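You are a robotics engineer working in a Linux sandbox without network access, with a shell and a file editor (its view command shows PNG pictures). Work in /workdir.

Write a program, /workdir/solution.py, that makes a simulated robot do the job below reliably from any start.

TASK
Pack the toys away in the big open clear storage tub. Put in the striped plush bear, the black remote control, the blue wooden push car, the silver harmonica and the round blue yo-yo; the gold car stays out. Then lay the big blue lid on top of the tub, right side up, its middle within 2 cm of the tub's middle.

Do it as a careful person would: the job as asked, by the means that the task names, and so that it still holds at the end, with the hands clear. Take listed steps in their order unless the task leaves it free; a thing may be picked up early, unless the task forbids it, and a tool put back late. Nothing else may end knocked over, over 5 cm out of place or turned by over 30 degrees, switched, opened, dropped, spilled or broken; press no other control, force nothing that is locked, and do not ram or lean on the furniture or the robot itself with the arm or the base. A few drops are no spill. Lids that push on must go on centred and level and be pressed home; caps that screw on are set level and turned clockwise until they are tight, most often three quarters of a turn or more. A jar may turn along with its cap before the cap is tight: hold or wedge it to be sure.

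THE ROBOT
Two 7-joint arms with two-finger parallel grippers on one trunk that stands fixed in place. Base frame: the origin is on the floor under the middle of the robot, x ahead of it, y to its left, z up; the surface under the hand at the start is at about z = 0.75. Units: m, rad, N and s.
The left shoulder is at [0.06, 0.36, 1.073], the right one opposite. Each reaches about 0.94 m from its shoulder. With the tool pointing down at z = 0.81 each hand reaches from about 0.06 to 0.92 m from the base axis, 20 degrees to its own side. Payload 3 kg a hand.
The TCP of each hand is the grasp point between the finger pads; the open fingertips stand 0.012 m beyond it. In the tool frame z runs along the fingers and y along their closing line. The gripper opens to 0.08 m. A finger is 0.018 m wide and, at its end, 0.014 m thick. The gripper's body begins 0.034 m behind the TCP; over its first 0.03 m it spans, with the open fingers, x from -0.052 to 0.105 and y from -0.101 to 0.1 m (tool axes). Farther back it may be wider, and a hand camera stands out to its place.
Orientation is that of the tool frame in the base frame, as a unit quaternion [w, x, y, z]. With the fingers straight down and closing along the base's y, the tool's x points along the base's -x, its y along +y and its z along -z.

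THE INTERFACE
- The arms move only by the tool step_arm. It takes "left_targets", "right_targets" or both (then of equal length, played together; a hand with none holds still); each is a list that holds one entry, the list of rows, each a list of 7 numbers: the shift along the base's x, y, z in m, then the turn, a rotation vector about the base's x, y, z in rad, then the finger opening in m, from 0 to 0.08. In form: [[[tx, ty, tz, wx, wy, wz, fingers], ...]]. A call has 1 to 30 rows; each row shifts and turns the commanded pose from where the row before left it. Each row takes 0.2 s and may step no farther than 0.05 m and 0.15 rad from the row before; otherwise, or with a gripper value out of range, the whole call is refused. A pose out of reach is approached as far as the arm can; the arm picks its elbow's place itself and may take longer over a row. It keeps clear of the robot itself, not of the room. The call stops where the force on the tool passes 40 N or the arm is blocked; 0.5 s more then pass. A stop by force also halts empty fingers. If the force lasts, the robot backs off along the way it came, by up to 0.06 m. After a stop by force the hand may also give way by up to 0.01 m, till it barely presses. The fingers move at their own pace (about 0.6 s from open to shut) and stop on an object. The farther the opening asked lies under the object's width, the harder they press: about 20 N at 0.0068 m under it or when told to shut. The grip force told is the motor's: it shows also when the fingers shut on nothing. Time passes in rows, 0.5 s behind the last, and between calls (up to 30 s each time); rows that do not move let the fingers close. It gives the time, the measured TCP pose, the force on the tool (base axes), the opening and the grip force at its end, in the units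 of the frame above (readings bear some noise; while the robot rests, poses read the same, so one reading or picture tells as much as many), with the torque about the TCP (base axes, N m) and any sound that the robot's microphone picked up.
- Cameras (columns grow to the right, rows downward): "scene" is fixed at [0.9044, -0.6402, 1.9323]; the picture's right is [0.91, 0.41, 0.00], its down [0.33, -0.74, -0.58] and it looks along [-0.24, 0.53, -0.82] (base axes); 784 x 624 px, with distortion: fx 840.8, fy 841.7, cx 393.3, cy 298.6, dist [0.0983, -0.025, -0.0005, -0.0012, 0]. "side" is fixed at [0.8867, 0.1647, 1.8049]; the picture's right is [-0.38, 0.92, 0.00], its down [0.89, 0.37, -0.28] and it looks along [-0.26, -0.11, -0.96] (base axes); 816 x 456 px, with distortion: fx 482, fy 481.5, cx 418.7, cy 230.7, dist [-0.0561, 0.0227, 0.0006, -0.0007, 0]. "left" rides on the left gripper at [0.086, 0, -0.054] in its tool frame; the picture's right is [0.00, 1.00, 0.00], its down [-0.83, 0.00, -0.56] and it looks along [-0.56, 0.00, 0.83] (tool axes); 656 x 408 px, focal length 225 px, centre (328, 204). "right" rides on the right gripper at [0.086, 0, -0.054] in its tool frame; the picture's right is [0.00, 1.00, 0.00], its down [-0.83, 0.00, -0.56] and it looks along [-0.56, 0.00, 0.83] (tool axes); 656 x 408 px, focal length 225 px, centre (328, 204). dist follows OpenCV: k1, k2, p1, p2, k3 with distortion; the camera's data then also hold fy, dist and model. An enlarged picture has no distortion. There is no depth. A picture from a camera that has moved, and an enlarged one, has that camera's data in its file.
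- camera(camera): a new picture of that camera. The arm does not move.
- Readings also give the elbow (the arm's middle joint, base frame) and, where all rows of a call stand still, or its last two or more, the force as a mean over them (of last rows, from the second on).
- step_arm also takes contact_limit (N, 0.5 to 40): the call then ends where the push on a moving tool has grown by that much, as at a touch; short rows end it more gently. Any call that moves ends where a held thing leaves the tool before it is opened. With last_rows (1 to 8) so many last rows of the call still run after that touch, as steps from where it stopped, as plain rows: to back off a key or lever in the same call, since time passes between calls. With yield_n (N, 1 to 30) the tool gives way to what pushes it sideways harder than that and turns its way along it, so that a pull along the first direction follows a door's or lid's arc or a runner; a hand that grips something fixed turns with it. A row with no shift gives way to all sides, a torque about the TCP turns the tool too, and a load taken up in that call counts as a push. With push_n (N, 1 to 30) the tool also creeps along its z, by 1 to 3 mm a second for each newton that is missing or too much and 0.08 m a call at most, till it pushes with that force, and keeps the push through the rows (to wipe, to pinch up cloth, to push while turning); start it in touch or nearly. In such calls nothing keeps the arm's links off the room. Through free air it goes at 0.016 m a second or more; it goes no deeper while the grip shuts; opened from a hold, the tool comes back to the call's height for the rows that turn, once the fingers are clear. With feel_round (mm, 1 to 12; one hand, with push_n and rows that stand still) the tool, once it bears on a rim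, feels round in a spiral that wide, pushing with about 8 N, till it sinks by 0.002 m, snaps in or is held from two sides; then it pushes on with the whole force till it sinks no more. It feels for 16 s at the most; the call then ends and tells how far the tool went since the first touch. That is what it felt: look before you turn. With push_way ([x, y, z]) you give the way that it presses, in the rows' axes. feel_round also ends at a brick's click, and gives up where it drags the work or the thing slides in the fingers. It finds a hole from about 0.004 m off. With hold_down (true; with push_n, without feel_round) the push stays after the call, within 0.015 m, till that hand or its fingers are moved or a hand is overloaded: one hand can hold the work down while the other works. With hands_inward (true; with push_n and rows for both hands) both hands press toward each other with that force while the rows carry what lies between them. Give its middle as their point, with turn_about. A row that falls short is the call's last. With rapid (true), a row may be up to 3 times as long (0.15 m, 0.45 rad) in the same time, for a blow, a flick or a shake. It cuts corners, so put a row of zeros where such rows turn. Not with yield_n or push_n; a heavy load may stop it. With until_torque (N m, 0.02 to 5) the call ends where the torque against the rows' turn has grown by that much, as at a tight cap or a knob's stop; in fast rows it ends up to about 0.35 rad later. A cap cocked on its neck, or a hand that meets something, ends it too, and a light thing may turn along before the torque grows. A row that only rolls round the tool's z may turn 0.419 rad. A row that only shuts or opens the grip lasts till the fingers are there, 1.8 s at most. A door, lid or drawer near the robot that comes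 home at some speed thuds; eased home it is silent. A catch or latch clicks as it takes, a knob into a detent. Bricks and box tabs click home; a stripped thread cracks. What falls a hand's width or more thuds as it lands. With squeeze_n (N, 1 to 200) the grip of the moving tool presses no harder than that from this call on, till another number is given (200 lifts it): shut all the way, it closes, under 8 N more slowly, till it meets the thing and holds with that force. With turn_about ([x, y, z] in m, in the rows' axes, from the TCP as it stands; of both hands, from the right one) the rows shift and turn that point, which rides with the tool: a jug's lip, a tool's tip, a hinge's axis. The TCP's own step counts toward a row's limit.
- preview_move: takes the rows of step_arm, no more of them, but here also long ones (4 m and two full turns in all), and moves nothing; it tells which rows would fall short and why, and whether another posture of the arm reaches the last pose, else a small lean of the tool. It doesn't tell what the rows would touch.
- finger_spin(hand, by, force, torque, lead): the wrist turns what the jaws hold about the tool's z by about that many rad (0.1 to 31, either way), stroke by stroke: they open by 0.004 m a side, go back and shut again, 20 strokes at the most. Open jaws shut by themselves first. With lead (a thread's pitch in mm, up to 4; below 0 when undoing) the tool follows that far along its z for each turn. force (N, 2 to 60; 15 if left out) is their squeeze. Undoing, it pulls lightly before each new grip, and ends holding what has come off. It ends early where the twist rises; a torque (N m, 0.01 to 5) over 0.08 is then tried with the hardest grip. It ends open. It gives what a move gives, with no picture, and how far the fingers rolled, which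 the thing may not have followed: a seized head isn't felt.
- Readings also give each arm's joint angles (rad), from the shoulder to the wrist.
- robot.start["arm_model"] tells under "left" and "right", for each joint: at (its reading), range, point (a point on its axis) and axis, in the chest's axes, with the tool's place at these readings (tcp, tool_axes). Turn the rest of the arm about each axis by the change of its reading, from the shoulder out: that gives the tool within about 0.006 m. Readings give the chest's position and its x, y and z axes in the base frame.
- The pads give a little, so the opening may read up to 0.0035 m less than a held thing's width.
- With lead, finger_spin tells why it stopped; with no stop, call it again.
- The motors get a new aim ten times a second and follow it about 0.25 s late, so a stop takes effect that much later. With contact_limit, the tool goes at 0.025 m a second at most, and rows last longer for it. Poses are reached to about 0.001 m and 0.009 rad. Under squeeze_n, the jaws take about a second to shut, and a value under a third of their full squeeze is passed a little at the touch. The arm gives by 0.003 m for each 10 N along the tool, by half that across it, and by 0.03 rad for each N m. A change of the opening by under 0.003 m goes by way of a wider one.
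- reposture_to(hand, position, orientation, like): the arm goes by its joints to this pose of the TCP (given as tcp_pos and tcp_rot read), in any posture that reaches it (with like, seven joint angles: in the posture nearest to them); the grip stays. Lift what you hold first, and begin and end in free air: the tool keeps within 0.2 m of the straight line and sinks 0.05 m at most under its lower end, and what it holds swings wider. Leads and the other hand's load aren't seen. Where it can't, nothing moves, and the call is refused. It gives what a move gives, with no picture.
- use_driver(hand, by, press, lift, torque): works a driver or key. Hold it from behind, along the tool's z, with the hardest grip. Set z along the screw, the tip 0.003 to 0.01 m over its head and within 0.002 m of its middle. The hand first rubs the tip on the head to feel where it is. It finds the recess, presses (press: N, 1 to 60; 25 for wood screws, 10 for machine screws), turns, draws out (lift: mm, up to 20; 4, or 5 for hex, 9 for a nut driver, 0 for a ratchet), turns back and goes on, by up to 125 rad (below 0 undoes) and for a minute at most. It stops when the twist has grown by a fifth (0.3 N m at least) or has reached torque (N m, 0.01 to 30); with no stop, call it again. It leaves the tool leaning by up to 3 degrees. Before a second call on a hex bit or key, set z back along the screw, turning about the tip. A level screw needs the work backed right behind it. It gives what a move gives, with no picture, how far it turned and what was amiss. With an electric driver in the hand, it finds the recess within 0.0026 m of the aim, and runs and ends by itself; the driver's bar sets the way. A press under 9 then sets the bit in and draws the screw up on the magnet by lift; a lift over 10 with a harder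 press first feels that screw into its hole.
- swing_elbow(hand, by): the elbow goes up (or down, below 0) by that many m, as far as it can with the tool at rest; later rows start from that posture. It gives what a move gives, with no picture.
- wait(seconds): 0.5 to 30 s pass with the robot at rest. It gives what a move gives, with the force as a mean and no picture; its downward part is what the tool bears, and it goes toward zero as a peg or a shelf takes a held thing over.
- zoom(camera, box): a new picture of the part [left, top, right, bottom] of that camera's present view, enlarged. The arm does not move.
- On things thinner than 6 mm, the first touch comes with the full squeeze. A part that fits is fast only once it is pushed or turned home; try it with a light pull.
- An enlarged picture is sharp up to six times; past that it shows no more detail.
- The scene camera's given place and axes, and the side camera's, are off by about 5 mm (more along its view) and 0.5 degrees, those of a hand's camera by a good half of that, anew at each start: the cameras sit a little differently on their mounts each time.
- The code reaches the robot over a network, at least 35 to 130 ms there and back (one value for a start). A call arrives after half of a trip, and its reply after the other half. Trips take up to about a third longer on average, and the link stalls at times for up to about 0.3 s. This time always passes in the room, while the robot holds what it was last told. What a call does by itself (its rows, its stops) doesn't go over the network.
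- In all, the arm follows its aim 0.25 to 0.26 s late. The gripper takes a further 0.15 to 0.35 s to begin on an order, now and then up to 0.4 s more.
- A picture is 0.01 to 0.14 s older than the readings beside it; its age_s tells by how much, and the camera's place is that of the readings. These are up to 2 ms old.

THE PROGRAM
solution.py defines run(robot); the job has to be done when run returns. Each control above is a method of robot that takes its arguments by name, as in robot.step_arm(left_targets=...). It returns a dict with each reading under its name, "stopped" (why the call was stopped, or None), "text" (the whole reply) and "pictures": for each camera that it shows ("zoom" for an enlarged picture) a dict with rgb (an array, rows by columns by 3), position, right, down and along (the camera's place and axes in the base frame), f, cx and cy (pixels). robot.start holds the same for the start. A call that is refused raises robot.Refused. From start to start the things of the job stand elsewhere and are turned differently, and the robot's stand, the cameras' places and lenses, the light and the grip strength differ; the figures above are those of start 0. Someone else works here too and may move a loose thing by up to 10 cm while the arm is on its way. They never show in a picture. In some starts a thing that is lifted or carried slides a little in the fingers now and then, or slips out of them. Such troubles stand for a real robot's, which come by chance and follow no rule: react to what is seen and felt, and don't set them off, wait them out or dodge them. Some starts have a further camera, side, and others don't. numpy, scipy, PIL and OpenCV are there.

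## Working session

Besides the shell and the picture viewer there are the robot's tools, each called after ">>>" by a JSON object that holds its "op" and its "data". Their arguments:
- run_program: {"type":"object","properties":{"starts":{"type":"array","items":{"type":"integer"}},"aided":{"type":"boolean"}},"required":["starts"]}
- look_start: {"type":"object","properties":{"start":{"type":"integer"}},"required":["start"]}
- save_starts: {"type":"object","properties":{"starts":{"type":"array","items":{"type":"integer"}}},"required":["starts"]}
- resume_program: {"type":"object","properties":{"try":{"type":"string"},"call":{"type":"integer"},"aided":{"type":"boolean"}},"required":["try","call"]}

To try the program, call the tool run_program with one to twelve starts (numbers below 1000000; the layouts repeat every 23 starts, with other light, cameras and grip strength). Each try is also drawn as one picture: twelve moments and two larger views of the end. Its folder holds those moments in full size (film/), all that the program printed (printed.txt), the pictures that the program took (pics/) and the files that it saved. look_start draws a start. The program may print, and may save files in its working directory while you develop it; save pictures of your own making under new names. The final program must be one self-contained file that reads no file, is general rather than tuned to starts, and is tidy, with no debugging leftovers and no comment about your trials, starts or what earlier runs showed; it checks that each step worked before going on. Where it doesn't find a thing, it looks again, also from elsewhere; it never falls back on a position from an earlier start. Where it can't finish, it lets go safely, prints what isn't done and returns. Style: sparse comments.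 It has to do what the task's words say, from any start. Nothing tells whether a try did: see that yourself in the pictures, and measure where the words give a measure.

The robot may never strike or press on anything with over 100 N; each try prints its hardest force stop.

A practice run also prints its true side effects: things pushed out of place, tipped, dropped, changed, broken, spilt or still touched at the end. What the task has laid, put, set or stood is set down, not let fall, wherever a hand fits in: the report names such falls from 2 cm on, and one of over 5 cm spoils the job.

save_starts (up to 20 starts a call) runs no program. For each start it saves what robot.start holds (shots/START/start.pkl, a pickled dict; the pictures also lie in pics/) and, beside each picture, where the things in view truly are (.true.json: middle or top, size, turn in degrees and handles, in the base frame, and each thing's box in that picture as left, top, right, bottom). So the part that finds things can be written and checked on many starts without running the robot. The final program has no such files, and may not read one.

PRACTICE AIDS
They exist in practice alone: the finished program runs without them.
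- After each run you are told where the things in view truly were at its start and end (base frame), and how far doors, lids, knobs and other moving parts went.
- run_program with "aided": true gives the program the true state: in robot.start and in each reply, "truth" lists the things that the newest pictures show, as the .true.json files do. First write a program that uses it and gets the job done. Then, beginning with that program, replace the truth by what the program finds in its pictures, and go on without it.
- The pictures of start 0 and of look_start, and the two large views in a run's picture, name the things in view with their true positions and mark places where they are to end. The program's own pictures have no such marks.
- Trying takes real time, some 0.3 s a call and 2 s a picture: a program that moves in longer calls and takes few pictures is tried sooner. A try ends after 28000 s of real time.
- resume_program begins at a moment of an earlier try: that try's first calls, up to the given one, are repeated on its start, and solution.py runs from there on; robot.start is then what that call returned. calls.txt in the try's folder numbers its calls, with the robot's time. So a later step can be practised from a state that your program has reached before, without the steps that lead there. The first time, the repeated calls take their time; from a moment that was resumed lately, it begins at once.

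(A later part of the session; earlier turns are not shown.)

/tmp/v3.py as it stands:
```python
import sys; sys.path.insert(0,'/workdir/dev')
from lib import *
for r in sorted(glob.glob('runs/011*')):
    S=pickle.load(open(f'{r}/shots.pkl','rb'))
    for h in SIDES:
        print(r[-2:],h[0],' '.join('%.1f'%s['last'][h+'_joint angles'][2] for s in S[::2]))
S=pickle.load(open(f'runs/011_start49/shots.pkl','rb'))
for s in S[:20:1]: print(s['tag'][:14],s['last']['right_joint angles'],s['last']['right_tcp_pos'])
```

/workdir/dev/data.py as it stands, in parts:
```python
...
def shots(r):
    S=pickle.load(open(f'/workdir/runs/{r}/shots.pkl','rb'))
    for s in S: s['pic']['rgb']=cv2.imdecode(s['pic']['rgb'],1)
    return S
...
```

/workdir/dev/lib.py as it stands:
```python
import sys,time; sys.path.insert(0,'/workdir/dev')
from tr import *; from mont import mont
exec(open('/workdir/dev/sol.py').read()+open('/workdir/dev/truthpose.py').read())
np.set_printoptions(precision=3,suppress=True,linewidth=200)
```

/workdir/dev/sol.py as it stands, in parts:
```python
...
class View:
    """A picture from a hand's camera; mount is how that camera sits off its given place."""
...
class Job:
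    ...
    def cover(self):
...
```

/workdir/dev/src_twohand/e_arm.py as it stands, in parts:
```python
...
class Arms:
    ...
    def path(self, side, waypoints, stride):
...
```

>>> {"op": "run_program", "data": {"starts": [0,1,2,3,4,5,6,7], "aided": true}}

```text
start 0: the program ran to its end; ended at 163 s after 75 calls; force stops 0; side effects: none; picture: runs/053_start0/film.png
truly, at the start (base frame, m): striped plush bear middle [0.68, -0.143, 0.78]; clear storage tub middle [0.562, 0.225, 0.804], turned 159.0 degrees; blue wooden push car middle [0.812, 0.374, 0.785], turned -168.0 degrees; black remote control middle [0.772, -0.191, 0.765], turned 111.0 degrees; yo-yo middle [0.771, 0.215, 0.768], turned -81.0 degrees; harmonica middle [0.697, 0.013, 0.76], turned -14.0 degrees; blue tub lid middle [0.42, -0.098, 0.757], turned -90.0 degrees; black reverse key middle [0.786, -0.188, 0.766], slid to -0.0 (shut 0.0, open 0.002); left car door middle [0.77, -0.306, 0.779], turned to 0.0 degrees (shut 0.0, open 60.0); orange forward key middle [0.799, -0.216, 0.767], slid to -0.0 (shut 0.0, open 0.002); rear axle middle [0.713, -0.34, 0.765], turned to -0.0 degrees (shut 0.0, open 360.0); battery middle [0.61, 0.435, 0.761], turned 3.0 degrees; gold toy car middle [0.765, -0.339, 0.781], turned -89.0 degrees; battery middle [0.61, 0.47, 0.761], turned 0.0 degrees; right car door middle [0.771, -0.373, 0.779], turned to 0.0 degrees (shut 0.0, open 60.0); left front wheel middle [0.817, -0.302, 0.765], turned to 0.0 degrees (shut 0.0, open 360.0)
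truly, at the end (base frame, m): striped plush bear middle [0.68, -0.143, 0.78]; clear storage tub middle [0.568, 0.239, 0.804], turned 161.0 degrees; blue wooden push car middle [0.812, 0.374, 0.785], turned -168.0 degrees; black remote control middle [0.772, -0.191, 0.765], turned 111.0 degrees; yo-yo middle [0.771, 0.215, 0.768], turned -81.0 degrees; harmonica middle [0.697, 0.013, 0.76], turned -14.0 degrees; blue tub lid middle [0.564, 0.227, 0.865], turned -112.0 degrees; sponge middle [0.6, 0.645, 0.766]; battery middle [0.61, 0.505, 0.761], turned -3.0 degrees; battery middle [0.61, 0.47, 0.761], turned 0.0 degrees; plastic cup middle [0.725, 0.67, 0.8], turned -90.0 degrees; white battery tray middle [0.61, 0.47, 0.757], turned -90.0 degrees; battery middle [0.61, 0.435, 0.761], turned 3.0 degrees; surface spray bottle trigger middle [0.894, 0.67, 0.93], turned to -0.0 degrees (shut 0.0, open 20.0); kitchen scale tare button middle [0.779, 0.47, 0.769], slid to -0.0 (shut 0.0, open 0.002); small steel screwdriver middle [0.741, -0.444, 0.754], turned -149.0 degrees
truly, parts that move: black reverse key slides from 0 (shut) to 2 (open) mm: -0 at the start, -0 to -0 on the way, -0 at the end; left car door turns from 0 (shut) to 60 (open) degrees: 0 at the start, 0 to 0 on the way, 0 at the end; orange forward key slides from 0 (shut) to 2 (open) mm: -0 at the start, -0 to -0 on the way, -0 at the end; rear axle turns from 0 (shut) to 360 (open) degrees: -0 at the start, -0 to -0 on the way, -0 at the end; right car door turns from 0 (shut) to 60 (open) degrees: 0 at the start, 0 to 0 on the way, 0 at the end; left front wheel turns from 0 (shut) to 360 (open) degrees: 0 at the start, 0 to 0 on the way, 0 at the end; front push car wheels turns from 0 (shut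) to 360 (open) degrees: 0 at the start, 0 to 0 on the way, 0 at the end; kitchen scale tare button slides from 0 (shut) to 2 (open) mm: -0 at the start, -0 to -0 on the way, -0 at the end

start 1: the program ran to its end; ended at 195 s after 96 calls; force stops 0; side effects: none; picture: runs/053_start1/film.png
truly, at the start (base frame, m): striped plush bear middle [0.607, -0.129, 0.78]; clear storage tub middle [0.524, 0.132, 0.804], turned -168.0 degrees; blue wooden push car middle [0.939, 0.319, 0.785], turned -37.0 degrees; black remote control middle [0.816, -0.159, 0.765], turned -94.0 degrees; yo-yo middle [0.902, 0.171, 0.768], turned -148.0 degrees; harmonica middle [0.723, 0.02, 0.76], turned 86.0 degrees; blue tub lid middle [0.378, -0.19, 0.757], turned -90.0 degrees; left car door middle [0.728, -0.398, 0.779], turned to 0.0 degrees (shut 0.0, open 60.0); rear axle middle [0.671, -0.432, 0.765], turned to -0.0 degrees (shut 0.0, open 360.0); gold toy car middle [0.723, -0.431, 0.781], turned -89.0 degrees; orange forward key middle [0.802, -0.125, 0.767], slid to -0.0 (shut 0.0, open 0.002); left front wheel middle [0.775, -0.394, 0.765], turned to 0.0 degrees (shut 0.0, open 360.0); right car door middle [0.729, -0.465, 0.779], turned to 0.0 degrees (shut 0.0, open 60.0); battery middle [0.61, 0.385, 0.761], turned 3.0 degrees; battery middle [0.61, 0.42, 0.761], turned 0.0 degrees
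truly, at the end (base frame, m): striped plush bear middle [0.607, -0.129, 0.78]; clear storage tub middle [0.524, 0.131, 0.804], turned -168.0 degrees; blue wooden push car middle [0.939, 0.319, 0.785], turned -37.0 degrees; black remote control middle [0.816, -0.159, 0.765], turned -94.0 degrees; yo-yo middle [0.902, 0.171, 0.768], turned -148.0 degrees; harmonica middle [0.723, 0.02, 0.76], turned 86.0 degrees; blue tub lid middle [0.524, 0.131, 0.857], turned -77.0 degrees; sponge middle [0.6, 0.595, 0.766]; plastic cup middle [0.725, 0.62, 0.8], turned -90.0 degrees; battery middle [0.61, 0.455, 0.761], turned -3.0 degrees; battery middle [0.61, 0.42, 0.761], turned 0.0 degrees; white battery tray middle [0.61, 0.42, 0.757], turned -90.0 degrees; small steel screwdriver middle [0.698, -0.535, 0.754], turned -149.0 degrees; rear axle middle [0.671, -0.432, 0.765], turned to -0.0 degrees (shut 0.0, open 360.0); right car door middle [0.729, -0.465, 0.779], turned to 0.0 degrees (shut 0.0, open 60.0); battery middle [0.61, 0.385, 0.761], turned 3.0 degrees
truly, parts that move: left car door turns from 0 (shut) to 60 (open) degrees: 0 at the start, 0 to 0 on the way, 0 at the end; rear axle turns from 0 (shut) to 360 (open) degrees: -0 at the start, -0 to -0 on the way, -0 at the end; orange forward key slides from 0 (shut) to 2 (open) mm: -0 at the start, -0 to -0 on the way, -0 at the end; left front wheel turns from 0 (shut) to 360 (open) degrees: 0 at the start, 0 to 0 on the way, 0 at the end; right car door turns from 0 (shut) to 60 (open) degrees: 0 at the start, 0 to 0 on the way, 0 at the end; black reverse key slides from 0 (shut) to 2 (open) mm: -0 at the start, -0 to -0 on the way, -0 at the end; kitchen scale tare button slides from 0 (shut) to 2 (open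) mm: -0 at the start, -0 to -0 on the way, -0 at the end; surface spray bottle trigger turns from 0 (shut) to 20 (open) degrees: -0 at the start, -0 to -0 on the way, -0 at the end

start 2: the program ran to its end; ended at 156 s after 73 calls; force stops 0; side effects: none; picture: runs/053_start2/film.png
truly, at the start (base frame, m): striped plush bear middle [0.601, -0.147, 0.78]; clear storage tub middle [0.49, 0.112, 0.804], turned -90.0 degrees; blue wooden push car middle [0.583, 0.287, 0.785], turned 173.0 degrees; black remote control middle [0.696, -0.261, 0.765], turned 154.0 degrees; yo-yo middle [0.67, 0.163, 0.768], turned -131.0 degrees; harmonica middle [0.679, 0.059, 0.76], turned -82.0 degrees; blue tub lid middle [0.37, -0.208, 0.757], turned -90.0 degrees; rear push car wheels middle [0.621, 0.282, 0.766], turned to 0.0 degrees (shut 0.0, open 360.0); front push car wheels middle [0.545, 0.292, 0.766], turned to 0.0 degrees (shut 0.0, open 360.0); battery middle [0.56, 0.435, 0.761], turned 3.0 degrees; black reverse key middle [0.704, -0.249, 0.766], slid to -0.0 (shut 0.0, open 0.002); battery middle [0.56, 0.47, 0.761], turned 0.0 degrees; kitchen scale tare button middle [0.729, 0.47, 0.769], slid to -0.0 (shut 0.0, open 0.002); orange forward key middle [0.732, -0.261, 0.767], slid to -0.0 (shut 0.0, open 0.002); white battery tray middle [0.56, 0.47, 0.757], turned -90.0 degrees; left car door middle [0.72, -0.415, 0.779], turned to 0.0 degrees (shut 0.0, open 60.0)
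truly, at the end (base frame, m): striped plush bear middle [0.601, -0.148, 0.78]; clear storage tub middle [0.491, 0.118, 0.804], turned -92.0 degrees; blue wooden push car middle [0.583, 0.287, 0.785], turned 173.0 degrees; black remote control middle [0.696, -0.261, 0.765], turned 154.0 degrees; yo-yo middle [0.67, 0.163, 0.768], turned -131.0 degrees; harmonica middle [0.679, 0.059, 0.76], turned -82.0 degrees; blue tub lid middle [0.491, 0.112, 0.865], turned -90.0 degrees; sponge middle [0.55, 0.645, 0.766]; plastic cup middle [0.675, 0.67, 0.8], turned -90.0 degrees; battery middle [0.56, 0.505, 0.761], turned -3.0 degrees; battery middle [0.56, 0.47, 0.761], turned 0.0 degrees; white battery tray middle [0.56, 0.47, 0.757], turned -90.0 degrees; battery middle [0.56, 0.435, 0.761], turned 3.0 degrees; rear axle middle [0.663, -0.45, 0.765], turned to -0.0 degrees (shut 0.0, open 360.0); small steel screwdriver middle [0.691, -0.553, 0.754], turned -149.0 degrees; right car door middle [0.721, -0.482, 0.779], turned to 0.0 degrees (shut 0.0, open 60.0)
truly, parts that move: rear push car wheels turns from 0 (shut) to 360 (open) degrees: 0 at the start, 0 to 0 on the way, 0 at the end; front push car wheels turns from 0 (shut) to 360 (open) degrees: 0 at the start, 0 to 0 on the way, 0 at the end; black reverse key slides from 0 (shut) to 2 (open) mm: -0 at the start, -0 to -0 on the way, -0 at the end; kitchen scale tare button slides from 0 (shut) to 2 (open) mm: -0 at the start, -0 to -0 on the way, -0 at the end; orange forward key slides from 0 (shut) to 2 (open) mm: -0 at the start, -0 to -0 on the way, -0 at the end; left car door turns from 0 (shut) to 60 (open) degrees: 0 at the start, 0 to 0 on the way, 0 at the end; rear axle turns from 0 (shut) to 360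 (open) degrees: -0 at the start, -0 to -0 on the way, -0 at the end; clear pencil case lid turns from 0 (shut) to 110 (open) degrees: 134.7 at the start, 134.7 to 134.7 on the way, 134.7 at the end

start 3: the program ran to its end; ended at 176 s after 84 calls; force stops 0; side effects: none; picture: runs/053_start3/film.png
truly, at the start (base frame, m): striped plush bear middle [0.715, -0.239, 0.78]; clear storage tub middle [0.567, 0.218, 0.804], turned -142.0 degrees; blue wooden push car middle [0.864, 0.319, 0.785], turned -51.0 degrees; black remote control middle [0.725, -0.071, 0.765], turned 92.0 degrees; yo-yo middle [0.88, 0.033, 0.768], turned 162.0 degrees; harmonica middle [0.837, -0.095, 0.76], turned -87.0 degrees; blue tub lid middle [0.42, -0.184, 0.757], turned -90.0 degrees
truly, at the end (base frame, m): striped plush bear middle [0.715, -0.239, 0.78]; clear storage tub middle [0.566, 0.219, 0.804], turned -142.0 degrees; blue wooden push car middle [0.864, 0.319, 0.785], turned -51.0 degrees; black remote control middle [0.725, -0.071, 0.765], turned 92.0 degrees; yo-yo middle [0.88, 0.033, 0.768], turned 162.0 degrees; harmonica middle [0.837, -0.095, 0.76], turned -87.0 degrees; blue tub lid middle [0.566, 0.219, 0.857], turned -51.0 degrees; sponge middle [0.6, 0.645, 0.766]; battery middle [0.61, 0.505, 0.761], turned -3.0 degrees; battery middle [0.61, 0.47, 0.761], turned 0.0 degrees; plastic cup middle [0.725, 0.67, 0.8], turned -90.0 degrees; white battery tray middle [0.61, 0.47, 0.757], turned -90.0 degrees; battery middle [0.61, 0.435, 0.761], turned 3.0 degrees; rear axle middle [0.713, -0.425, 0.765], turned to -0.0 degrees (shut 0.0, open 360.0); surface spray bottle trigger middle [0.894, 0.67, 0.93], turned to -0.0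 degrees (shut 0.0, open 20.0); small steel screwdriver middle [0.741, -0.529, 0.754], turned -149.0 degrees
truly, parts that move: orange forward key slides from 0 (shut) to 2 (open) mm: -0 at the start, -0 to -0 on the way, -0 at the end; rear axle turns from 0 (shut) to 360 (open) degrees: -0 at the start, -0 to -0 on the way, -0 at the end; left car door turns from 0 (shut) to 60 (open) degrees: 0 at the start, 0 to 0 on the way, 0 at the end; right car door turns from 0 (shut) to 60 (open) degrees: 0 at the start, 0 to 0 on the way, 0 at the end; rear push car wheels turns from 0 (shut) to 360 (open) degrees: 0 at the start, 0 to 0 on the way, 0 at the end; front push car wheels turns from 0 (shut) to 360 (open) degrees: 0 at the start, 0 to 0 on the way, 0 at the end; left front wheel turns from 0 (shut) to 360 (open) degrees: 0 at the start, 0 to 0 on the way, 0 at the end; clear pencil case lid turns from 0 (shut) to 110 (open) degrees: 134.7 at the start, 134.7 to 134.7 on the way, 134.7 at the end

start 4: the program ran to its end; ended at 151 s after 73 calls; force stops 0; side effects: none; picture: runs/053_start4/film.png
truly, at the start (base frame, m): striped plush bear middle [0.641, -0.208, 0.78]; clear storage tub middle [0.473, 0.134, 0.804], turned 76.0 degrees; blue wooden push car middle [0.737, 0.199, 0.785], turned 168.0 degrees; black remote control middle [0.858, -0.032, 0.765], turned -159.0 degrees; yo-yo middle [0.713, 0.036, 0.768], turned 165.0 degrees; harmonica middle [0.854, 0.082, 0.76], turned 149.0 degrees; blue tub lid middle [0.404, -0.19, 0.757], turned -90.0 degrees; battery middle [0.56, 0.385, 0.761], turned 3.0 degrees
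truly, at the end (base frame, m): striped plush bear middle [0.641, -0.208, 0.78]; clear storage tub middle [0.473, 0.134, 0.804], turned 76.0 degrees; blue wooden push car middle [0.737, 0.199, 0.785], turned 168.0 degrees; black remote control middle [0.858, -0.032, 0.765], turned -159.0 degrees; yo-yo middle [0.713, 0.036, 0.768], turned 165.0 degrees; harmonica middle [0.854, 0.082, 0.76], turned 149.0 degrees; blue tub lid middle [0.473, 0.134, 0.857], turned -104.0 degrees; sponge middle [0.55, 0.595, 0.766]; plastic cup middle [0.675, 0.62, 0.8], turned -90.0 degrees; battery middle [0.56, 0.455, 0.761], turned -3.0 degrees; battery middle [0.56, 0.42, 0.761], turned 0.0 degrees; white battery tray middle [0.56, 0.42, 0.757], turned -90.0 degrees; battery middle [0.56, 0.385, 0.761], turned 3.0 degrees; rear axle middle [0.697, -0.432, 0.765], turned to -0.0 degrees (shut 0.0, open 360.0); small steel screwdriver middle [0.724, -0.535, 0.754], turned -149.0 degrees; right car door middle [0.755, -0.465, 0.779], turned to 0.0 degrees (shut 0.0, open 60.0)
truly, parts that move: front push car wheels turns from 0 (shut) to 360 (open) degrees: 0 at the start, 0 to 0 on the way, 0 at the end; rear axle turns from 0 (shut) to 360 (open) degrees: -0 at the start, -0 to -0 on the way, -0 at the end; rear push car wheels turns from 0 (shut) to 360 (open) degrees: 0 at the start, 0 to 0 on the way, 0 at the end; kitchen scale tare button slides from 0 (shut) to 2 (open) mm: -0 at the start, -0 to -0 on the way, -0 at the end; left car door turns from 0 (shut) to 60 (open) degrees: 0 at the start, 0 to 0 on the way, 0 at the end; clear pencil case lid turns from 0 (shut) to 110 (open) degrees: 134.7 at the start, 134.7 to 134.7 on the way, 134.7 at the end; left front wheel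 turns from 0 (shut) to 360 (open) degrees: 0 at the start, 0 to 0 on the way, 0 at the end; black reverse key slides from 0 (shut) to 2 (open) mm: -0 at the start, -0 to -0 on the way, -0 at the end

start 5: the program ran to its end; ended at 172 s after 81 calls; force stops 0; side effects: none; picture: runs/053_start5/film.png
truly, at the start (base frame, m): striped plush bear middle [0.647, -0.083, 0.78]; clear storage tub middle [0.513, 0.163, 0.804], turned -4.0 degrees; blue wooden push car middle [0.777, 0.265, 0.785], turned -119.0 degrees; black remote control middle [0.643, -0.251, 0.765], turned -85.0 degrees; yo-yo middle [0.774, 0.149, 0.768], turned 30.0 degrees; harmonica middle [0.83, 0.037, 0.76], turned -58.0 degrees; blue tub lid middle [0.414, -0.19, 0.757], turned -90.0 degrees; orange forward key middle [0.625, -0.22, 0.767], slid to -0.0 (shut 0.0, open 0.002); battery middle [0.56, 0.385, 0.761], turned 3.0 degrees; front push car wheels middle [0.759, 0.232, 0.766], turned to 0.0 degrees (shut 0.0, open 360.0); battery middle [0.56, 0.42, 0.761], turned 0.0 degrees; white battery tray middle [0.56, 0.42, 0.757], turned -90.0 degrees
truly, at the end (base frame, m): striped plush bear middle [0.647, -0.083, 0.78]; clear storage tub middle [0.514, 0.163, 0.804], turned -4.0 degrees; blue wooden push car middle [0.777, 0.265, 0.785], turned -119.0 degrees; black remote control middle [0.643, -0.251, 0.765], turned -85.0 degrees; yo-yo middle [0.774, 0.149, 0.768], turned 30.0 degrees; harmonica middle [0.83, 0.037, 0.76], turned -58.0 degrees; blue tub lid middle [0.514, 0.164, 0.857], turned -94.0 degrees; sponge middle [0.55, 0.595, 0.766]; plastic cup middle [0.675, 0.62, 0.8], turned -90.0 degrees; battery middle [0.56, 0.455, 0.761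], turned -3.0 degrees; surface spray bottle trigger middle [0.844, 0.62, 0.93], turned to -0.0 degrees (shut 0.0, open 20.0); battery middle [0.56, 0.42, 0.761], turned 0.0 degrees; white battery tray middle [0.56, 0.42, 0.757], turned -90.0 degrees; battery middle [0.56, 0.385, 0.761], turned 3.0 degrees; rear axle middle [0.708, -0.432, 0.765], turned to -0.0 degrees (shut 0.0, open 360.0); small steel screwdriver middle [0.735, -0.535, 0.754], turned -149.0 degrees
truly, parts that move: orange forward key slides from 0 (shut) to 2 (open) mm: -0 at the start, -0 to -0 on the way, -0 at the end; front push car wheels turns from 0 (shut) to 360 (open) degrees: 0 at the start, 0 to 0 on the way, 0 at the end; rear axle turns from 0 (shut) to 360 (open) degrees: -0 at the start, -0 to -0 on the way, -0 at the end; kitchen scale tare button slides from 0 (shut) to 2 (open) mm: -0 at the start, -0 to -0 on the way, -0 at the end; left car door turns from 0 (shut) to 60 (open) degrees: 0 at the start, 0 to 0 on the way, 0 at the end; black reverse key slides from 0 (shut) to 2 (open) mm: -0 at the start, -0 to -0 on the way, -0 at the end; rear push car wheels turns from 0 (shut) to 360 (open) degrees: 0 at the start, 0 to 0 on the way, 0 at the end; clear pencil case lid turns from 0 (shut) to 110 (open) degrees: 134.7 at the start, 134.7 to 134.7 on the way, 134.7 at the end

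start 6: the program ran to its end; ended at 179 s after 83 calls; force stops 0; side effects: blue tub lid was let fall 3 cm into its place; picture: runs/053_start6/film.png
truly, at the start (base frame, m): striped plush bear middle [0.601, -0.128, 0.78]; clear storage tub middle [0.47, 0.224, 0.804], turned -83.0 degrees; blue wooden push car middle [0.718, 0.311, 0.785], turned 81.0 degrees; black remote control middle [0.74, -0.226, 0.765], turned 79.0 degrees; yo-yo middle [0.867, 0.026, 0.768], turned -90.0 degrees; harmonica middle [0.713, 0.006, 0.76], turned 92.0 degrees; blue tub lid middle [0.337, -0.14, 0.757], turned -90.0 degrees; battery middle [0.56, 0.435, 0.761], turned 3.0 degrees; rear push car wheels middle [0.712, 0.273, 0.766], turned to 0.0 degrees (shut 0.0, open 360.0); front push car wheels middle [0.724, 0.348, 0.766], turned to 0.0 degrees (shut 0.0, open 360.0); battery middle [0.56, 0.47, 0.761], turned 0.0 degrees; white battery tray middle [0.56, 0.47, 0.757], turned -90.0 degrees; left car door middle [0.687, -0.348, 0.779], turned to 0.0 degrees (shut 0.0, open 60.0); battery middle [0.56, 0.505, 0.761], turned -3.0 degrees; gold toy car middle [0.682, -0.381, 0.781], turned -89.0 degrees; kitchen scale tare button middle [0.729, 0.47, 0.769], slid to -0.0 (shut 0.0, open 0.002)
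truly, at the end (base frame, m): striped plush bear middle [0.601, -0.128, 0.78]; clear storage tub middle [0.47, 0.225, 0.804], turned -83.0 degrees; blue wooden push car middle [0.718, 0.311, 0.785], turned 81.0 degrees; black remote control middle [0.74, -0.226, 0.765], turned 79.0 degrees; yo-yo middle [0.867, 0.026, 0.768], turned -90.0 degrees; harmonica middle [0.713, 0.006, 0.76], turned 92.0 degrees; blue tub lid middle [0.464, 0.226, 0.865], turned -83.0 degrees; sponge middle [0.55, 0.645, 0.766]; plastic cup middle [0.675, 0.67, 0.8], turned -90.0 degrees; battery middle [0.56, 0.505, 0.761], turned -3.0 degrees; battery middle [0.56, 0.47, 0.761], turned 0.0 degrees; white battery tray middle [0.56, 0.47, 0.757], turned -90.0 degrees; battery middle [0.56, 0.435, 0.761], turned 3.0 degrees; surface spray bottle trigger middle [0.844, 0.67, 0.93], turned to -0.0 degrees (shut 0.0, open 20.0); small steel screwdriver middle [0.657, -0.485, 0.754], turned -149.0 degrees; right car door middle [0.688, -0.415, 0.779], turned to 0.0 degrees (shut 0.0, open 60.0)
truly, parts that move: rear push car wheels turns from 0 (shut) to 360 (open) degrees: 0 at the start, 0 to 0 on the way, 0 at the end; front push car wheels turns from 0 (shut) to 360 (open) degrees: 0 at the start, 0 to 0 on the way, 0 at the end; left car door turns from 0 (shut) to 60 (open) degrees: 0 at the start, 0 to 0 on the way, 0 at the end; kitchen scale tare button slides from 0 (shut) to 2 (open) mm: -0 at the start, -0 to -0 on the way, -0 at the end; rear axle turns from 0 (shut) to 360 (open) degrees: -0 at the start, -0 to -0 on the way, -0 at the end; right car door turns from 0 (shut) to 60 (open) degrees: 0 at the start, 0 to 0 on the way, 0 at the end; left front wheel turns from 0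 (shut) to 360 (open) degrees: 0 at the start, 0 to 0 on the way, 0 at the end; right front wheel turns from 0 (shut) to 360 (open) degrees: 0 at the start, 0 to 0 on the way, 0 at the end

start 7: the program ran to its end; ended at 168 s after 81 calls; force stops 0; side effects: none; picture: runs/053_start7/film.png
truly, at the start (base frame, m): striped plush bear middle [0.641, -0.214, 0.78]; clear storage tub middle [0.57, 0.151, 0.804], turned 86.0 degrees; blue wooden push car middle [0.742, 0.348, 0.785], turned -33.0 degrees; black remote control middle [0.771, -0.181, 0.765], turned -108.0 degrees; yo-yo middle [0.884, 0.127, 0.768], turned 110.0 degrees; harmonica middle [0.884, 0.028, 0.76], turned 141.0 degrees; blue tub lid middle [0.401, -0.14, 0.757], turned -90.0 degrees; black reverse key middle [0.758, -0.175, 0.766], slid to -0.0 (shut 0.0, open 0.002); orange forward key middle [0.766, -0.145, 0.767], slid to -0.0 (shut 0.0, open 0.002); left car door middle [0.751, -0.347, 0.779], turned to 0.0 degrees (shut 0.0, open 60.0); battery middle [0.56, 0.435, 0.761], turned 3.0 degrees; gold toy car middle [0.746, -0.381, 0.781], turned -89.0 degrees; rear axle middle [0.694, -0.382, 0.765], turned to -0.0 degrees (shut 0.0, open 360.0); battery middle [0.56, 0.47, 0.761], turned 0.0 degrees; left front wheel middle [0.798, -0.344, 0.765], turned to 0.0 degrees (shut 0.0, open 360.0); rear push car wheels middle [0.71, 0.369, 0.766], turned to 0.0 degrees (shut 0.0, open 360.0)
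truly, at the end (base frame, m): striped plush bear middle [0.641, -0.214, 0.78]; clear storage tub middle [0.569, 0.15, 0.804], turned 86.0 degrees; blue wooden push car middle [0.742, 0.348, 0.785], turned -33.0 degrees; black remote control middle [0.771, -0.181, 0.765], turned -108.0 degrees; yo-yo middle [0.884, 0.127, 0.768], turned 110.0 degrees; harmonica middle [0.884, 0.028, 0.76], turned 141.0 degrees; blue tub lid middle [0.569, 0.151, 0.857], turned -94.0 degrees; sponge middle [0.55, 0.645, 0.766]; plastic cup middle [0.675, 0.67, 0.8], turned -90.0 degrees; battery middle [0.56, 0.505, 0.761], turned -3.0 degrees; battery middle [0.56, 0.47, 0.761], turned 0.0 degrees; white battery tray middle [0.56, 0.47, 0.757], turned -90.0 degrees; battery middle [0.56, 0.435, 0.761], turned 3.0 degrees; surface spray bottle trigger middle [0.844, 0.67, 0.93], turned to -0.0 degrees (shut 0.0, open 20.0); kitchen scale tare button middle [0.729, 0.47, 0.769], slid to -0.0 (shut 0.0, open 0.002); small steel screwdriver middle [0.721, -0.485, 0.754], turned -149.0 degrees
truly, parts that move: black reverse key slides from 0 (shut) to 2 (open) mm: -0 at the start, -0 to -0 on the way, -0 at the end; orange forward key slides from 0 (shut) to 2 (open) mm: -0 at the start, -0 to -0 on the way, -0 at the end; left car door turns from 0 (shut) to 60 (open) degrees: 0 at the start, 0 to 0 on the way, 0 at the end; rear axle turns from 0 (shut) to 360 (open) degrees: -0 at the start, -0 to -0 on the way, -0 at the end; left front wheel turns from 0 (shut) to 360 (open) degrees: 0 at the start, 0 to 0 on the way, 0 at the end; rear push car wheels turns from 0 (shut) to 360 (open) degrees: 0 at the start, 0 to 0 on the way, 0 at the end; front push car wheels turns from 0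 (shut) to 360 (open) degrees: 0 at the start, 0 to 0 on the way, 0 at the end; right car door turns from 0 (shut) to 60 (open) degrees: 0 at the start, 0 to 0 on the way, 0 at the end
```

```bash
cd /workdir; for d in runs/053_*; do echo == $d; cat $d/printed.txt; sed -n '/TESTDROP/,$p' $d/log.txt | grep -v "reposture\|track True\|cpu\|test drop" | sed 's/  */ /g' | cut -c1-100 | head -22; done
```

```text
== runs/053_start0
[33/16] TESTDROP 0.400
[36/16] t 84 blue tub lid moved [-0.022 -0.032 -0.12 ] tilt 22
[44/18] find lid e[ 1 1 -1] y-3 t22/22 s0.95
[48/20] inspect tub e[0 0] y-0
[49/20] TAKE lid right cost 1.626 grip (0.000 0.000 0.000) lean [ 18. -11.]
[52/21] recheck lid e[ 1 -2 -1] y-3 t22/22 s0.80 drift 0.004
[54/21] feel left 0.009
[55/22] recheck lid e[ 1 -1 -1] y-7 t22/23 s0.74 drift 0.008
[56/22] t 121 clear storage tub moved [0.002 0.006 0. ] tilt 0
[56/22] width 0.012
[56/22] tcp z 0.774 goal 0.765
[57/22] t 128 clear storage tub moved [0.002 0.006 0. ] tilt 0
[59/23] held lid e[-1 -1 1] y0 t12/10 s0.90
[61/24] held lid e[-1 -1 1] y1 t1/3 s0.91
[61/24] track False tub e[ -4 -12] y-2
[63/25] held lid e[-1 0 1] y0 t1/2 s0.91
[63/25] track False tub e[ -4 -12] y-2
[64/25] feel left 0.013
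[65/25] t 138 blue tub lid moved [ 0. 0.001 -0.006] tilt 0
[67/26] track False tub e[ -5 -13] y-2
[74/28] inspect tub e[ -5 -13] y-2 lid e[0 0 0] y0 t1/0 s0.93
== runs/053_start1
[34/16] TESTDROP 0.700
[37/16] t 87 blue tub lid moved [-0.003 -0.01 -0.047] tilt 1
[46/18] find lid e[ 0 0 -1] y0 t1/1 s0.96
[50/20] inspect tub e[-1 0] y-0
[51/20] TAKE lid right cost -0.078 grip (0.000 0.000 0.000) lean [ 1. -0.]
[53/21] recheck lid e[-1 0 -1] y0 t1/1 s0.95 drift 0.002
[56/22] recheck lid e[-3 0 -2] y-0 t1/5 s0.97 drift 0.003
[57/22] width 0.015
[57/22] tcp z 0.867 goal 0.866
[58/22] STOP stopped in row 6 (right hand): the held thing left the tool; the commanded pose is now 
[58/22] HALT stopped in row 6 (right hand): the held thing left the tool; the commanded pose is now 
[69/24] find lid e[ 0 0 -1] y-0 t1/1 s0.95
[73/26] inspect tub e[-1 0] y-0
[73/26] TAKE lid left cost -0.032 grip (0.000 0.000 0.000) lean [ 1. -0.]
[75/27] recheck lid e[ 0 0 -1] y-2 t1/1 s0.94 drift 0.004
[77/27] feel left 0.007
[78/28] recheck lid e[-1 0 -1] y-1 t1/1 s0.91 drift 0.001
[79/28] width 0.016
[79/28] tcp z 0.875 goal 0.869
[82/29] held lid e[-1 1 -1] y-1 t4/3 s0.93
[84/30] held lid e[-1 1 0] y-1 t1/1 s0.94
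[86/31] held lid e[-1 0 0] y-1 t1/1 s0.94
== runs/053_start2
[34/16] TESTDROP 0.300
[36/16] t 84 blue tub lid moved [ 0.002 -0.011 -0.148] tilt 19
[37/16] t 85 blue tub lid moved [ 0.004 0.006 -0.045] tilt 0
[44/18] find lid e[1 0 0] y1 t0/0 s0.95
[49/20] inspect tub e[0 1] y0
[50/20] TAKE lid right cost -0.109 grip (0.000 0.000 0.000) lean [ 0. -0.]
[52/21] recheck lid e[-1 0 0] y-0 t0/0 s0.98 drift 0.004
[55/22] recheck lid e[-2 0 0] y-1 t0/0 s0.96 drift 0.002
[56/22] width 0.016
[56/22] tcp z 0.766 goal 0.765
[57/22] t 130 clear storage tub moved [0. 0.006 0. ] tilt 0
[59/23] held lid e[ 0 -1 -1] y-0 t2/2 s0.94
[61/24] held lid e[ 0 -1 -1] y0 t0/0 s0.94
[63/25] held lid e[ 0 0 -1] y1 t0/0 s0.93
[63/25] track False tub e[ 0 -5] y2
[64/25] feel left 0.010
[72/28] inspect tub e[-1 -5] y2 lid e[ 0 1 -1] y-0 t0/0 s0.92
== runs/053_start3
[33/16] TESTDROP 0.200
[35/16] t 78 blue tub lid moved [ 0. 0. -0.188] tilt 0
[44/18] find lid e[0 0 0] y-0 t0/0 s0.96
[49/20] inspect tub e[-1 0] y0
[51/20] TAKE lid left cost 0.211 grip (0.000 0.000 0.000) lean [ 0. -0.]
[53/21] recheck lid e[0 1 0] y-1 t0/0 s0.93 drift 0.003
[56/22] recheck lid e[-4 25 0] y4 t0/0 s0.91 drift 0.034
[62/23] recheck lid e[0 1 0] y-1 t0/0 s0.93 drift 0.000
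[65/23] width 0.016
[65/23] tcp z 0.767 goal 0.765
[68/24] held lid e[ 0 0 -1] y-0 t3/2 s0.90
[70/25] held lid e[ 1 -1 -1] y-1 t1/1 s0.94
[72/26] held lid e[ 1 0 -1] y-1 t0/1 s0.95
[73/26] feel left 0.003
[83/29] inspect tub e[0 0] y1 lid e[0 0 0] y-0 t1/0 s0.97
== runs/053_start4
[34/16] TESTDROP 0.850
[37/16] t 87 blue tub lid moved [ 0.001 0.001 -0.056] tilt 0
[46/18] find lid e[ 0 0 -1] y0 t0/0 s0.96
[50/20] inspect tub e[-1 0] y-0 lid e[0 0 0] y0 t0/0 s0.96
[50/20] TAKE lid left cost -0.310 grip (0.000 0.000 0.000) lean [0. 0.]
[52/21] recheck lid e[-1 0 0] y-0 t0/0 s0.94 drift 0.003
[54/21] feel left 0.007
[55/22] recheck lid e[-2 0 0] y-1 t0/0 s0.90 drift 0.003
[56/22] width 0.016
[56/22] tcp z 0.875 goal 0.868
[59/23] held lid e[-1 0 -2] y-1 t6/6 s0.91
[61/24] held lid e[-1 -1 -1] y-1 t0/1 s0.93
[63/25] held lid e[-1 0 -1] y-2 t0/1 s0.94
[72/28] inspect tub e[1 0] y0 lid e[1 0 0] y0 t0/0 s0.95
== runs/053_start5
[36/16] TESTDROP 0.300
[38/16] t 88 blue tub lid moved [ 0.001 0.001 -0.19 ] tilt 0
[48/18] find lid e[1 1 0] y-0 t0/0 s0.96
[53/20] inspect tub e[0 1] y0
[54/20] TAKE lid right cost -0.103 grip (0.000 0.000 0.000) lean [ 0. -0.]
[58/21] recheck lid e[-1 1 0] y0 t0/0 s0.97 drift 0.003
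[61/22] recheck lid e[-1 1 0] y0 t0/0 s0.97 drift 0.000
[62/22] width 0.016
[62/22] tcp z 0.766 goal 0.765
[65/23] held lid e[0 0 0] y0 t2/2 s0.94
[67/24] held lid e[ 0 0 -1] y0 t0/1 s0.94
[69/25] held lid e[-1 0 -1] y1 t1/1 s0.95
[80/28] inspect tub e[1 1] y0 lid e[ 1 0 -1] y0 t1/0 s0.97
== runs/053_start6
[37/16] TESTDROP 0.300
[39/16] t 85 blue tub lid moved [ 0. 0. -0.184] tilt 0
[50/18] find lid e[1 0 0] y0 t0/0 s0.95
[55/20] inspect tub e[0 0] y0
[56/20] TAKE lid right cost -0.044 grip (0.000 0.000 0.000) lean [ 0. -0.]
[60/21] recheck lid e[0 0 0] y1 t0/0 s0.97 drift 0.004
[63/22] recheck lid e[-1 0 0] y1 t0/0 s0.97 drift 0.001
[64/22] width 0.016
[64/22] tcp z 0.766 goal 0.765
[66/22] STOP stopped in row 8 (right hand): the held thing left the tool; the commanded pose is now 
[66/22] HALT stopped in row 8 (right hand): the held thing left the tool; the commanded pose is now 
[78/24] find lid e[0 1 0] y0 t1/0 s0.96
[82/26] inspect tub e[ 0 -1] y0 lid e[0 1 0] y0 t0/0 s0.96
== runs/053_start7
[33/16] TESTDROP 0
[35/16] t 76 blue tub lid moved [ 0. 0.002 -0.062] tilt 0
[44/18] find lid e[-1 0 0] y0 t0/0 s0.96
[53/20] inspect tub e[0 0] y0
[54/20] TAKE lid right cost -0.125 grip (0.000 0.000 0.000) lean [ 0. -0.]
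[58/21] recheck lid e[-1 0 0] y1 t0/0 s0.96 drift 0.002
[61/22] recheck lid e[-2 0 0] y0 t0/0 s0.97 drift 0.003
[62/22] width 0.016
[62/22] tcp z 0.766 goal 0.765
[65/23] held lid e[-1 -1 -1] y1 t1/0 s0.94
[67/24] held lid e[-1 1 -1] y1 t1/1 s0.94
[69/25] held lid e[ 0 0 -1] y1 t1/1 s0.95
[80/28] inspect tub e[0 1] y-0 lid e[0 0 0] y-0 t0/0 s0.96
```

```bash
cd /workdir; cat dev/e17.py | head -50; sed -n 761,892p dev/v3.py; nproc
```

```text
for s_ in REMOTE.shapes: s_.keys_take_load = True
class Surround:
    """What may hide a thing or be taken for it."""
    things: tuple = ()
    clutter: Relief = None

    def mask(self, view, target=None):
        """The pixels free of the fingers, the tub, the clutter and the things nearer than the target point."""
        clear = view.clear.copy()
        eye = view.pose[:3, 3]
        for thing in self.things:
            points = apply(thing.pose, thing.shape.hull)
            points = points[view.depth(points) > 0.01]
            nearer = target is None or np.linalg.norm(thing.middle - eye) < np.linalg.norm(target - eye)
            if len(points) > 2 and (nearer or thing.shape in (TUB, LID_SHAPE)):
                fill_hull(clear, view.project(points), 0)
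        for height in (0.001, 0.025) if self.clutter else ():
            clear[self.clutter.at(view.ground(height)) > height] = 0
        return clear


# ---------------------------------------------------------------- finding the tub

STEP = 0.004
PLAN = np.stack(np.meshgrid(np.arange(0.14, 1.1, STEP), np.arange(-0.8, 0.8, STEP), indexing="ij"), -1)
TUB_RINGS = np.array([squircle(half, z, 72) for half, z in ((0.1202, 0.1075), (0.0951, 0.0013), (0.0636, 0.0023))])


def from_above(view, height):
    """For each cell of the plan, at this height, its pixel in the view."""
    return view.project(np.dstack([PLAN, np.full(PLAN.shape[:2], TABLE + height)]))


def steepness(view):
    eye = view.pose[:3, 3]
    return 1 / (1 + np.square(PLAN - eye[:2]).sum(2) / (eye[2] - TABLE) ** 2).astype(np.float32)


def stamp(outlines, yaw, reach, filled):
    """Outlines drawn at the plan's scale, as a filter kernel."""
    half = int(reach / STEP) + 1
    kernel = np.zeros((2 * half + 1,) * 2, np.uint8)
    for outline in outlines:
        cells = apply(turn(z=yaw), outline)[:, 1::-1] / STEP + half
        if filled:
            fill_hull(kernel, cells, 255)
        else:
            cv2.polylines(kernel, [np.rint(cells * 16).astype(np.int32)], True, 255, 1, cv2.LINE_AA, 4)
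    return kernel.astype(np.float32) / 255


def spread(image, kernel):
    return cv2.filter2D(image, -1, kernel, borderType=cv2.BORDER_CONSTANT)


def peaks(votes, yaws, count, apart):
    """The poses on the table with the most votes, not too near each other."""
    best, which = votes.max(0), votes.argmax(0)
    for _ in range(count):
        i, j = np.unravel_index(best.argmax(), best.shape)
        if best[i, j] > 0:
            yield on_table(*PLAN[i, j], yaws[which[i, j]])
        cv2.circle(best, (int(j), int(i)), int(apart / STEP), 0, -1)


def guess_tub(views):
    """Places where pale lines match the tub's rim and the rings on its floor."""
    yaws = np.arange(0, 90, 9) * DEG
    votes = 0
    for ring in TUB_RINGS:
        total = seen = 0
        for view in views:
            pixels = from_above(view, ring[0, 2])
            lines = np.minimum(cv2.morphologyEx(sample(view.paleness, pixels), cv2.MORPH_TOPHAT, disc(2)) / 0.15, 1)
            clear = cv2.erode(sample(view.clear, pixels), disc(4))
            total += (lines - blur(lines, 3)) * clear
            seen += clear
        layer = blur(total / (seen + 0.5), 0.6)
        votes += np.array([spread(layer, stamp([ring], yaw, 0.15, False)) for yaw in yaws])
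    return peaks(votes, yaws, 3, 0.02)


def ring_marks(view, clear, tub, reach):
    """Points of the tub's rings, where a pale line was found near each, and the lines' normals.

    Last comes, for each visible point, whether a line was found and whether it is on the rim.
    """
    pixels = view.project(apply(tub, TUB_RINGS))
    normals = (np.roll(pixels, 1, 1) - np.roll(pixels, -1, 1)).reshape(-1, 2)[:, ::-1] * (1, -1)
    normals /= np.linalg.norm(normals, axis=1, keepdims=True) + 1e-9
    points, pixels = TUB_RINGS.reshape(-1, 3), pixels.reshape(-1, 2)
    across = np.arange(-0.02, 0.0201, 0.0005)
    stride = normals * (view.f / view.depth(apply(tub, points)))[:, None]
    lines = pixels[:, None] + across[:, None] * stride[:, None]
    ridge = -gaussian_filter1d(sample(view.paleness, lines).astype(float), 4, order=2, truncate=6) * 16
    best = np.where(np.abs(across) <= reach, ridge * (1 - 0.5 * (across / reach) ** 2), -1).argmax(1)
    before, peak, after = (ridge[np.arange(len(best)), best + k] for k in (-1, 0, 1))
    visible = sample(clear, lines)[:, np.abs(across) < reach + 0.005].min(1) > 0.99
    found = visible & (peak > 0.02) & (np.abs(across[best]) < reach - 0.0006) & (2 * peak > before + after)
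    offset = across[best] + 0.0005 * np.clip((after - before) / (2 * (2 * peak - before - after) + 1e-9), -2, 2)
    return points[found], (pixels + offset[:, None] * stride)[found], normals[found], np.c_[found, points[:, 2] > 0.1][visible]


def fit_tub(views, tub, hiders=(), calibrate=False):
    """Refine the tub's pose, and with calibrate the cameras' mounts; also gives the share of lines found."""
    masks = [Surround(hiders).mask(view) for view in views]
    slack = np.array([0.01, 0.01, 0.1] + ([0.003] * 3 + [0.3 * DEG] * 3) * len(SIDES) * calibrate)
    state = np.zeros(len(slack))

    def poses(state):
        change = state * slack
        mounts = {side: shift(*off[:3]) @ turn(*off[3:]) for side, off in zip(SIDES, change[3:].reshape(-1, 6))}
        return shift(*change[:2]) @ tub @ turn(z=change[2]), mounts

    def errors(state):
        pose, mounts = poses(state)
        misses = [0.3 * state] * 4
        for view, (points, pixels, normals, _) in zip(views, marks):
            inverse = np.linalg.inv(view.given @ mounts[view.side]) if calibrate else None
            misses.append(((view.project(apply(pose, points), inverse) - pixels) * normals).sum(1))
        return np.concatenate(misses)

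    for reach in (0.01, 0.007, 0.004, 0.003):
        marks = [ring_marks(view, mask, poses(state)[0], reach) for view, mask in zip(views, masks)]
        state = least_squares(errors, state, loss="cauchy", f_scale=200 * reach).x
        for view in views if calibrate else ():
            view.remount(poses(state)[1][view.side])
    found, rim = np.vstack([mark[3] for mark in marks]).T
    return *poses(state), max(found[rim].sum() / (rim.sum() + 4), found.sum() / (len(found) + 8))


# ---------------------------------------------------------------- finding toys and lid

2
```

```bash
cd /workdir; cat > dev/e21.py <<'E'
import sys,glob,pickle
sys.path.insert(0,'/workdir/dev')
from sol import *
np.set_printoptions(precision=1,suppress=True,linewidth=200)
def load():
    out=[]
    for f in sorted(glob.glob('/workdir/runs/0[345]*/shots.pkl')):
        try: S=pickle.load(open(f,'rb'))
        except Exception: continue
        k=0
        for s in S:
            if not s['tag'].endswith('cover'): k=0; continue
            t,l=s['truth'].get('clear storage tub'),s['truth'].get('blue tub lid')
            if t and l and 'lid' in s['lost'] or t and l and k==3:
                out.append((f.split('/')[-2],k,s))
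            k+=1
    return out
def view_of(s):
    p=dict(s['pic']); p['rgb']=cv2.imdecode(p['rgb'],1)
    return View(s['side'],p,0.08,s['mounts'].get(s['side'],np.eye(4)))
if __name__=='__main__':
    D=load(); print(len(D),Counter(k for _,k,_ in D))
    pickle.dump(D,open('/tmp/cover.pkl','wb'))
    ims=[view_of(s).rgb for n,k,s in D if n=='053_start0']
    cv2.imwrite('/tmp/w.png',np.vstack([np.hstack(ims[:2]),np.hstack(ims[2:4])])[...,::-1])
E
python3 dev/e21.py
```

```text
146 Counter({0: 37, 1: 37, 2: 36, 3: 36})
```

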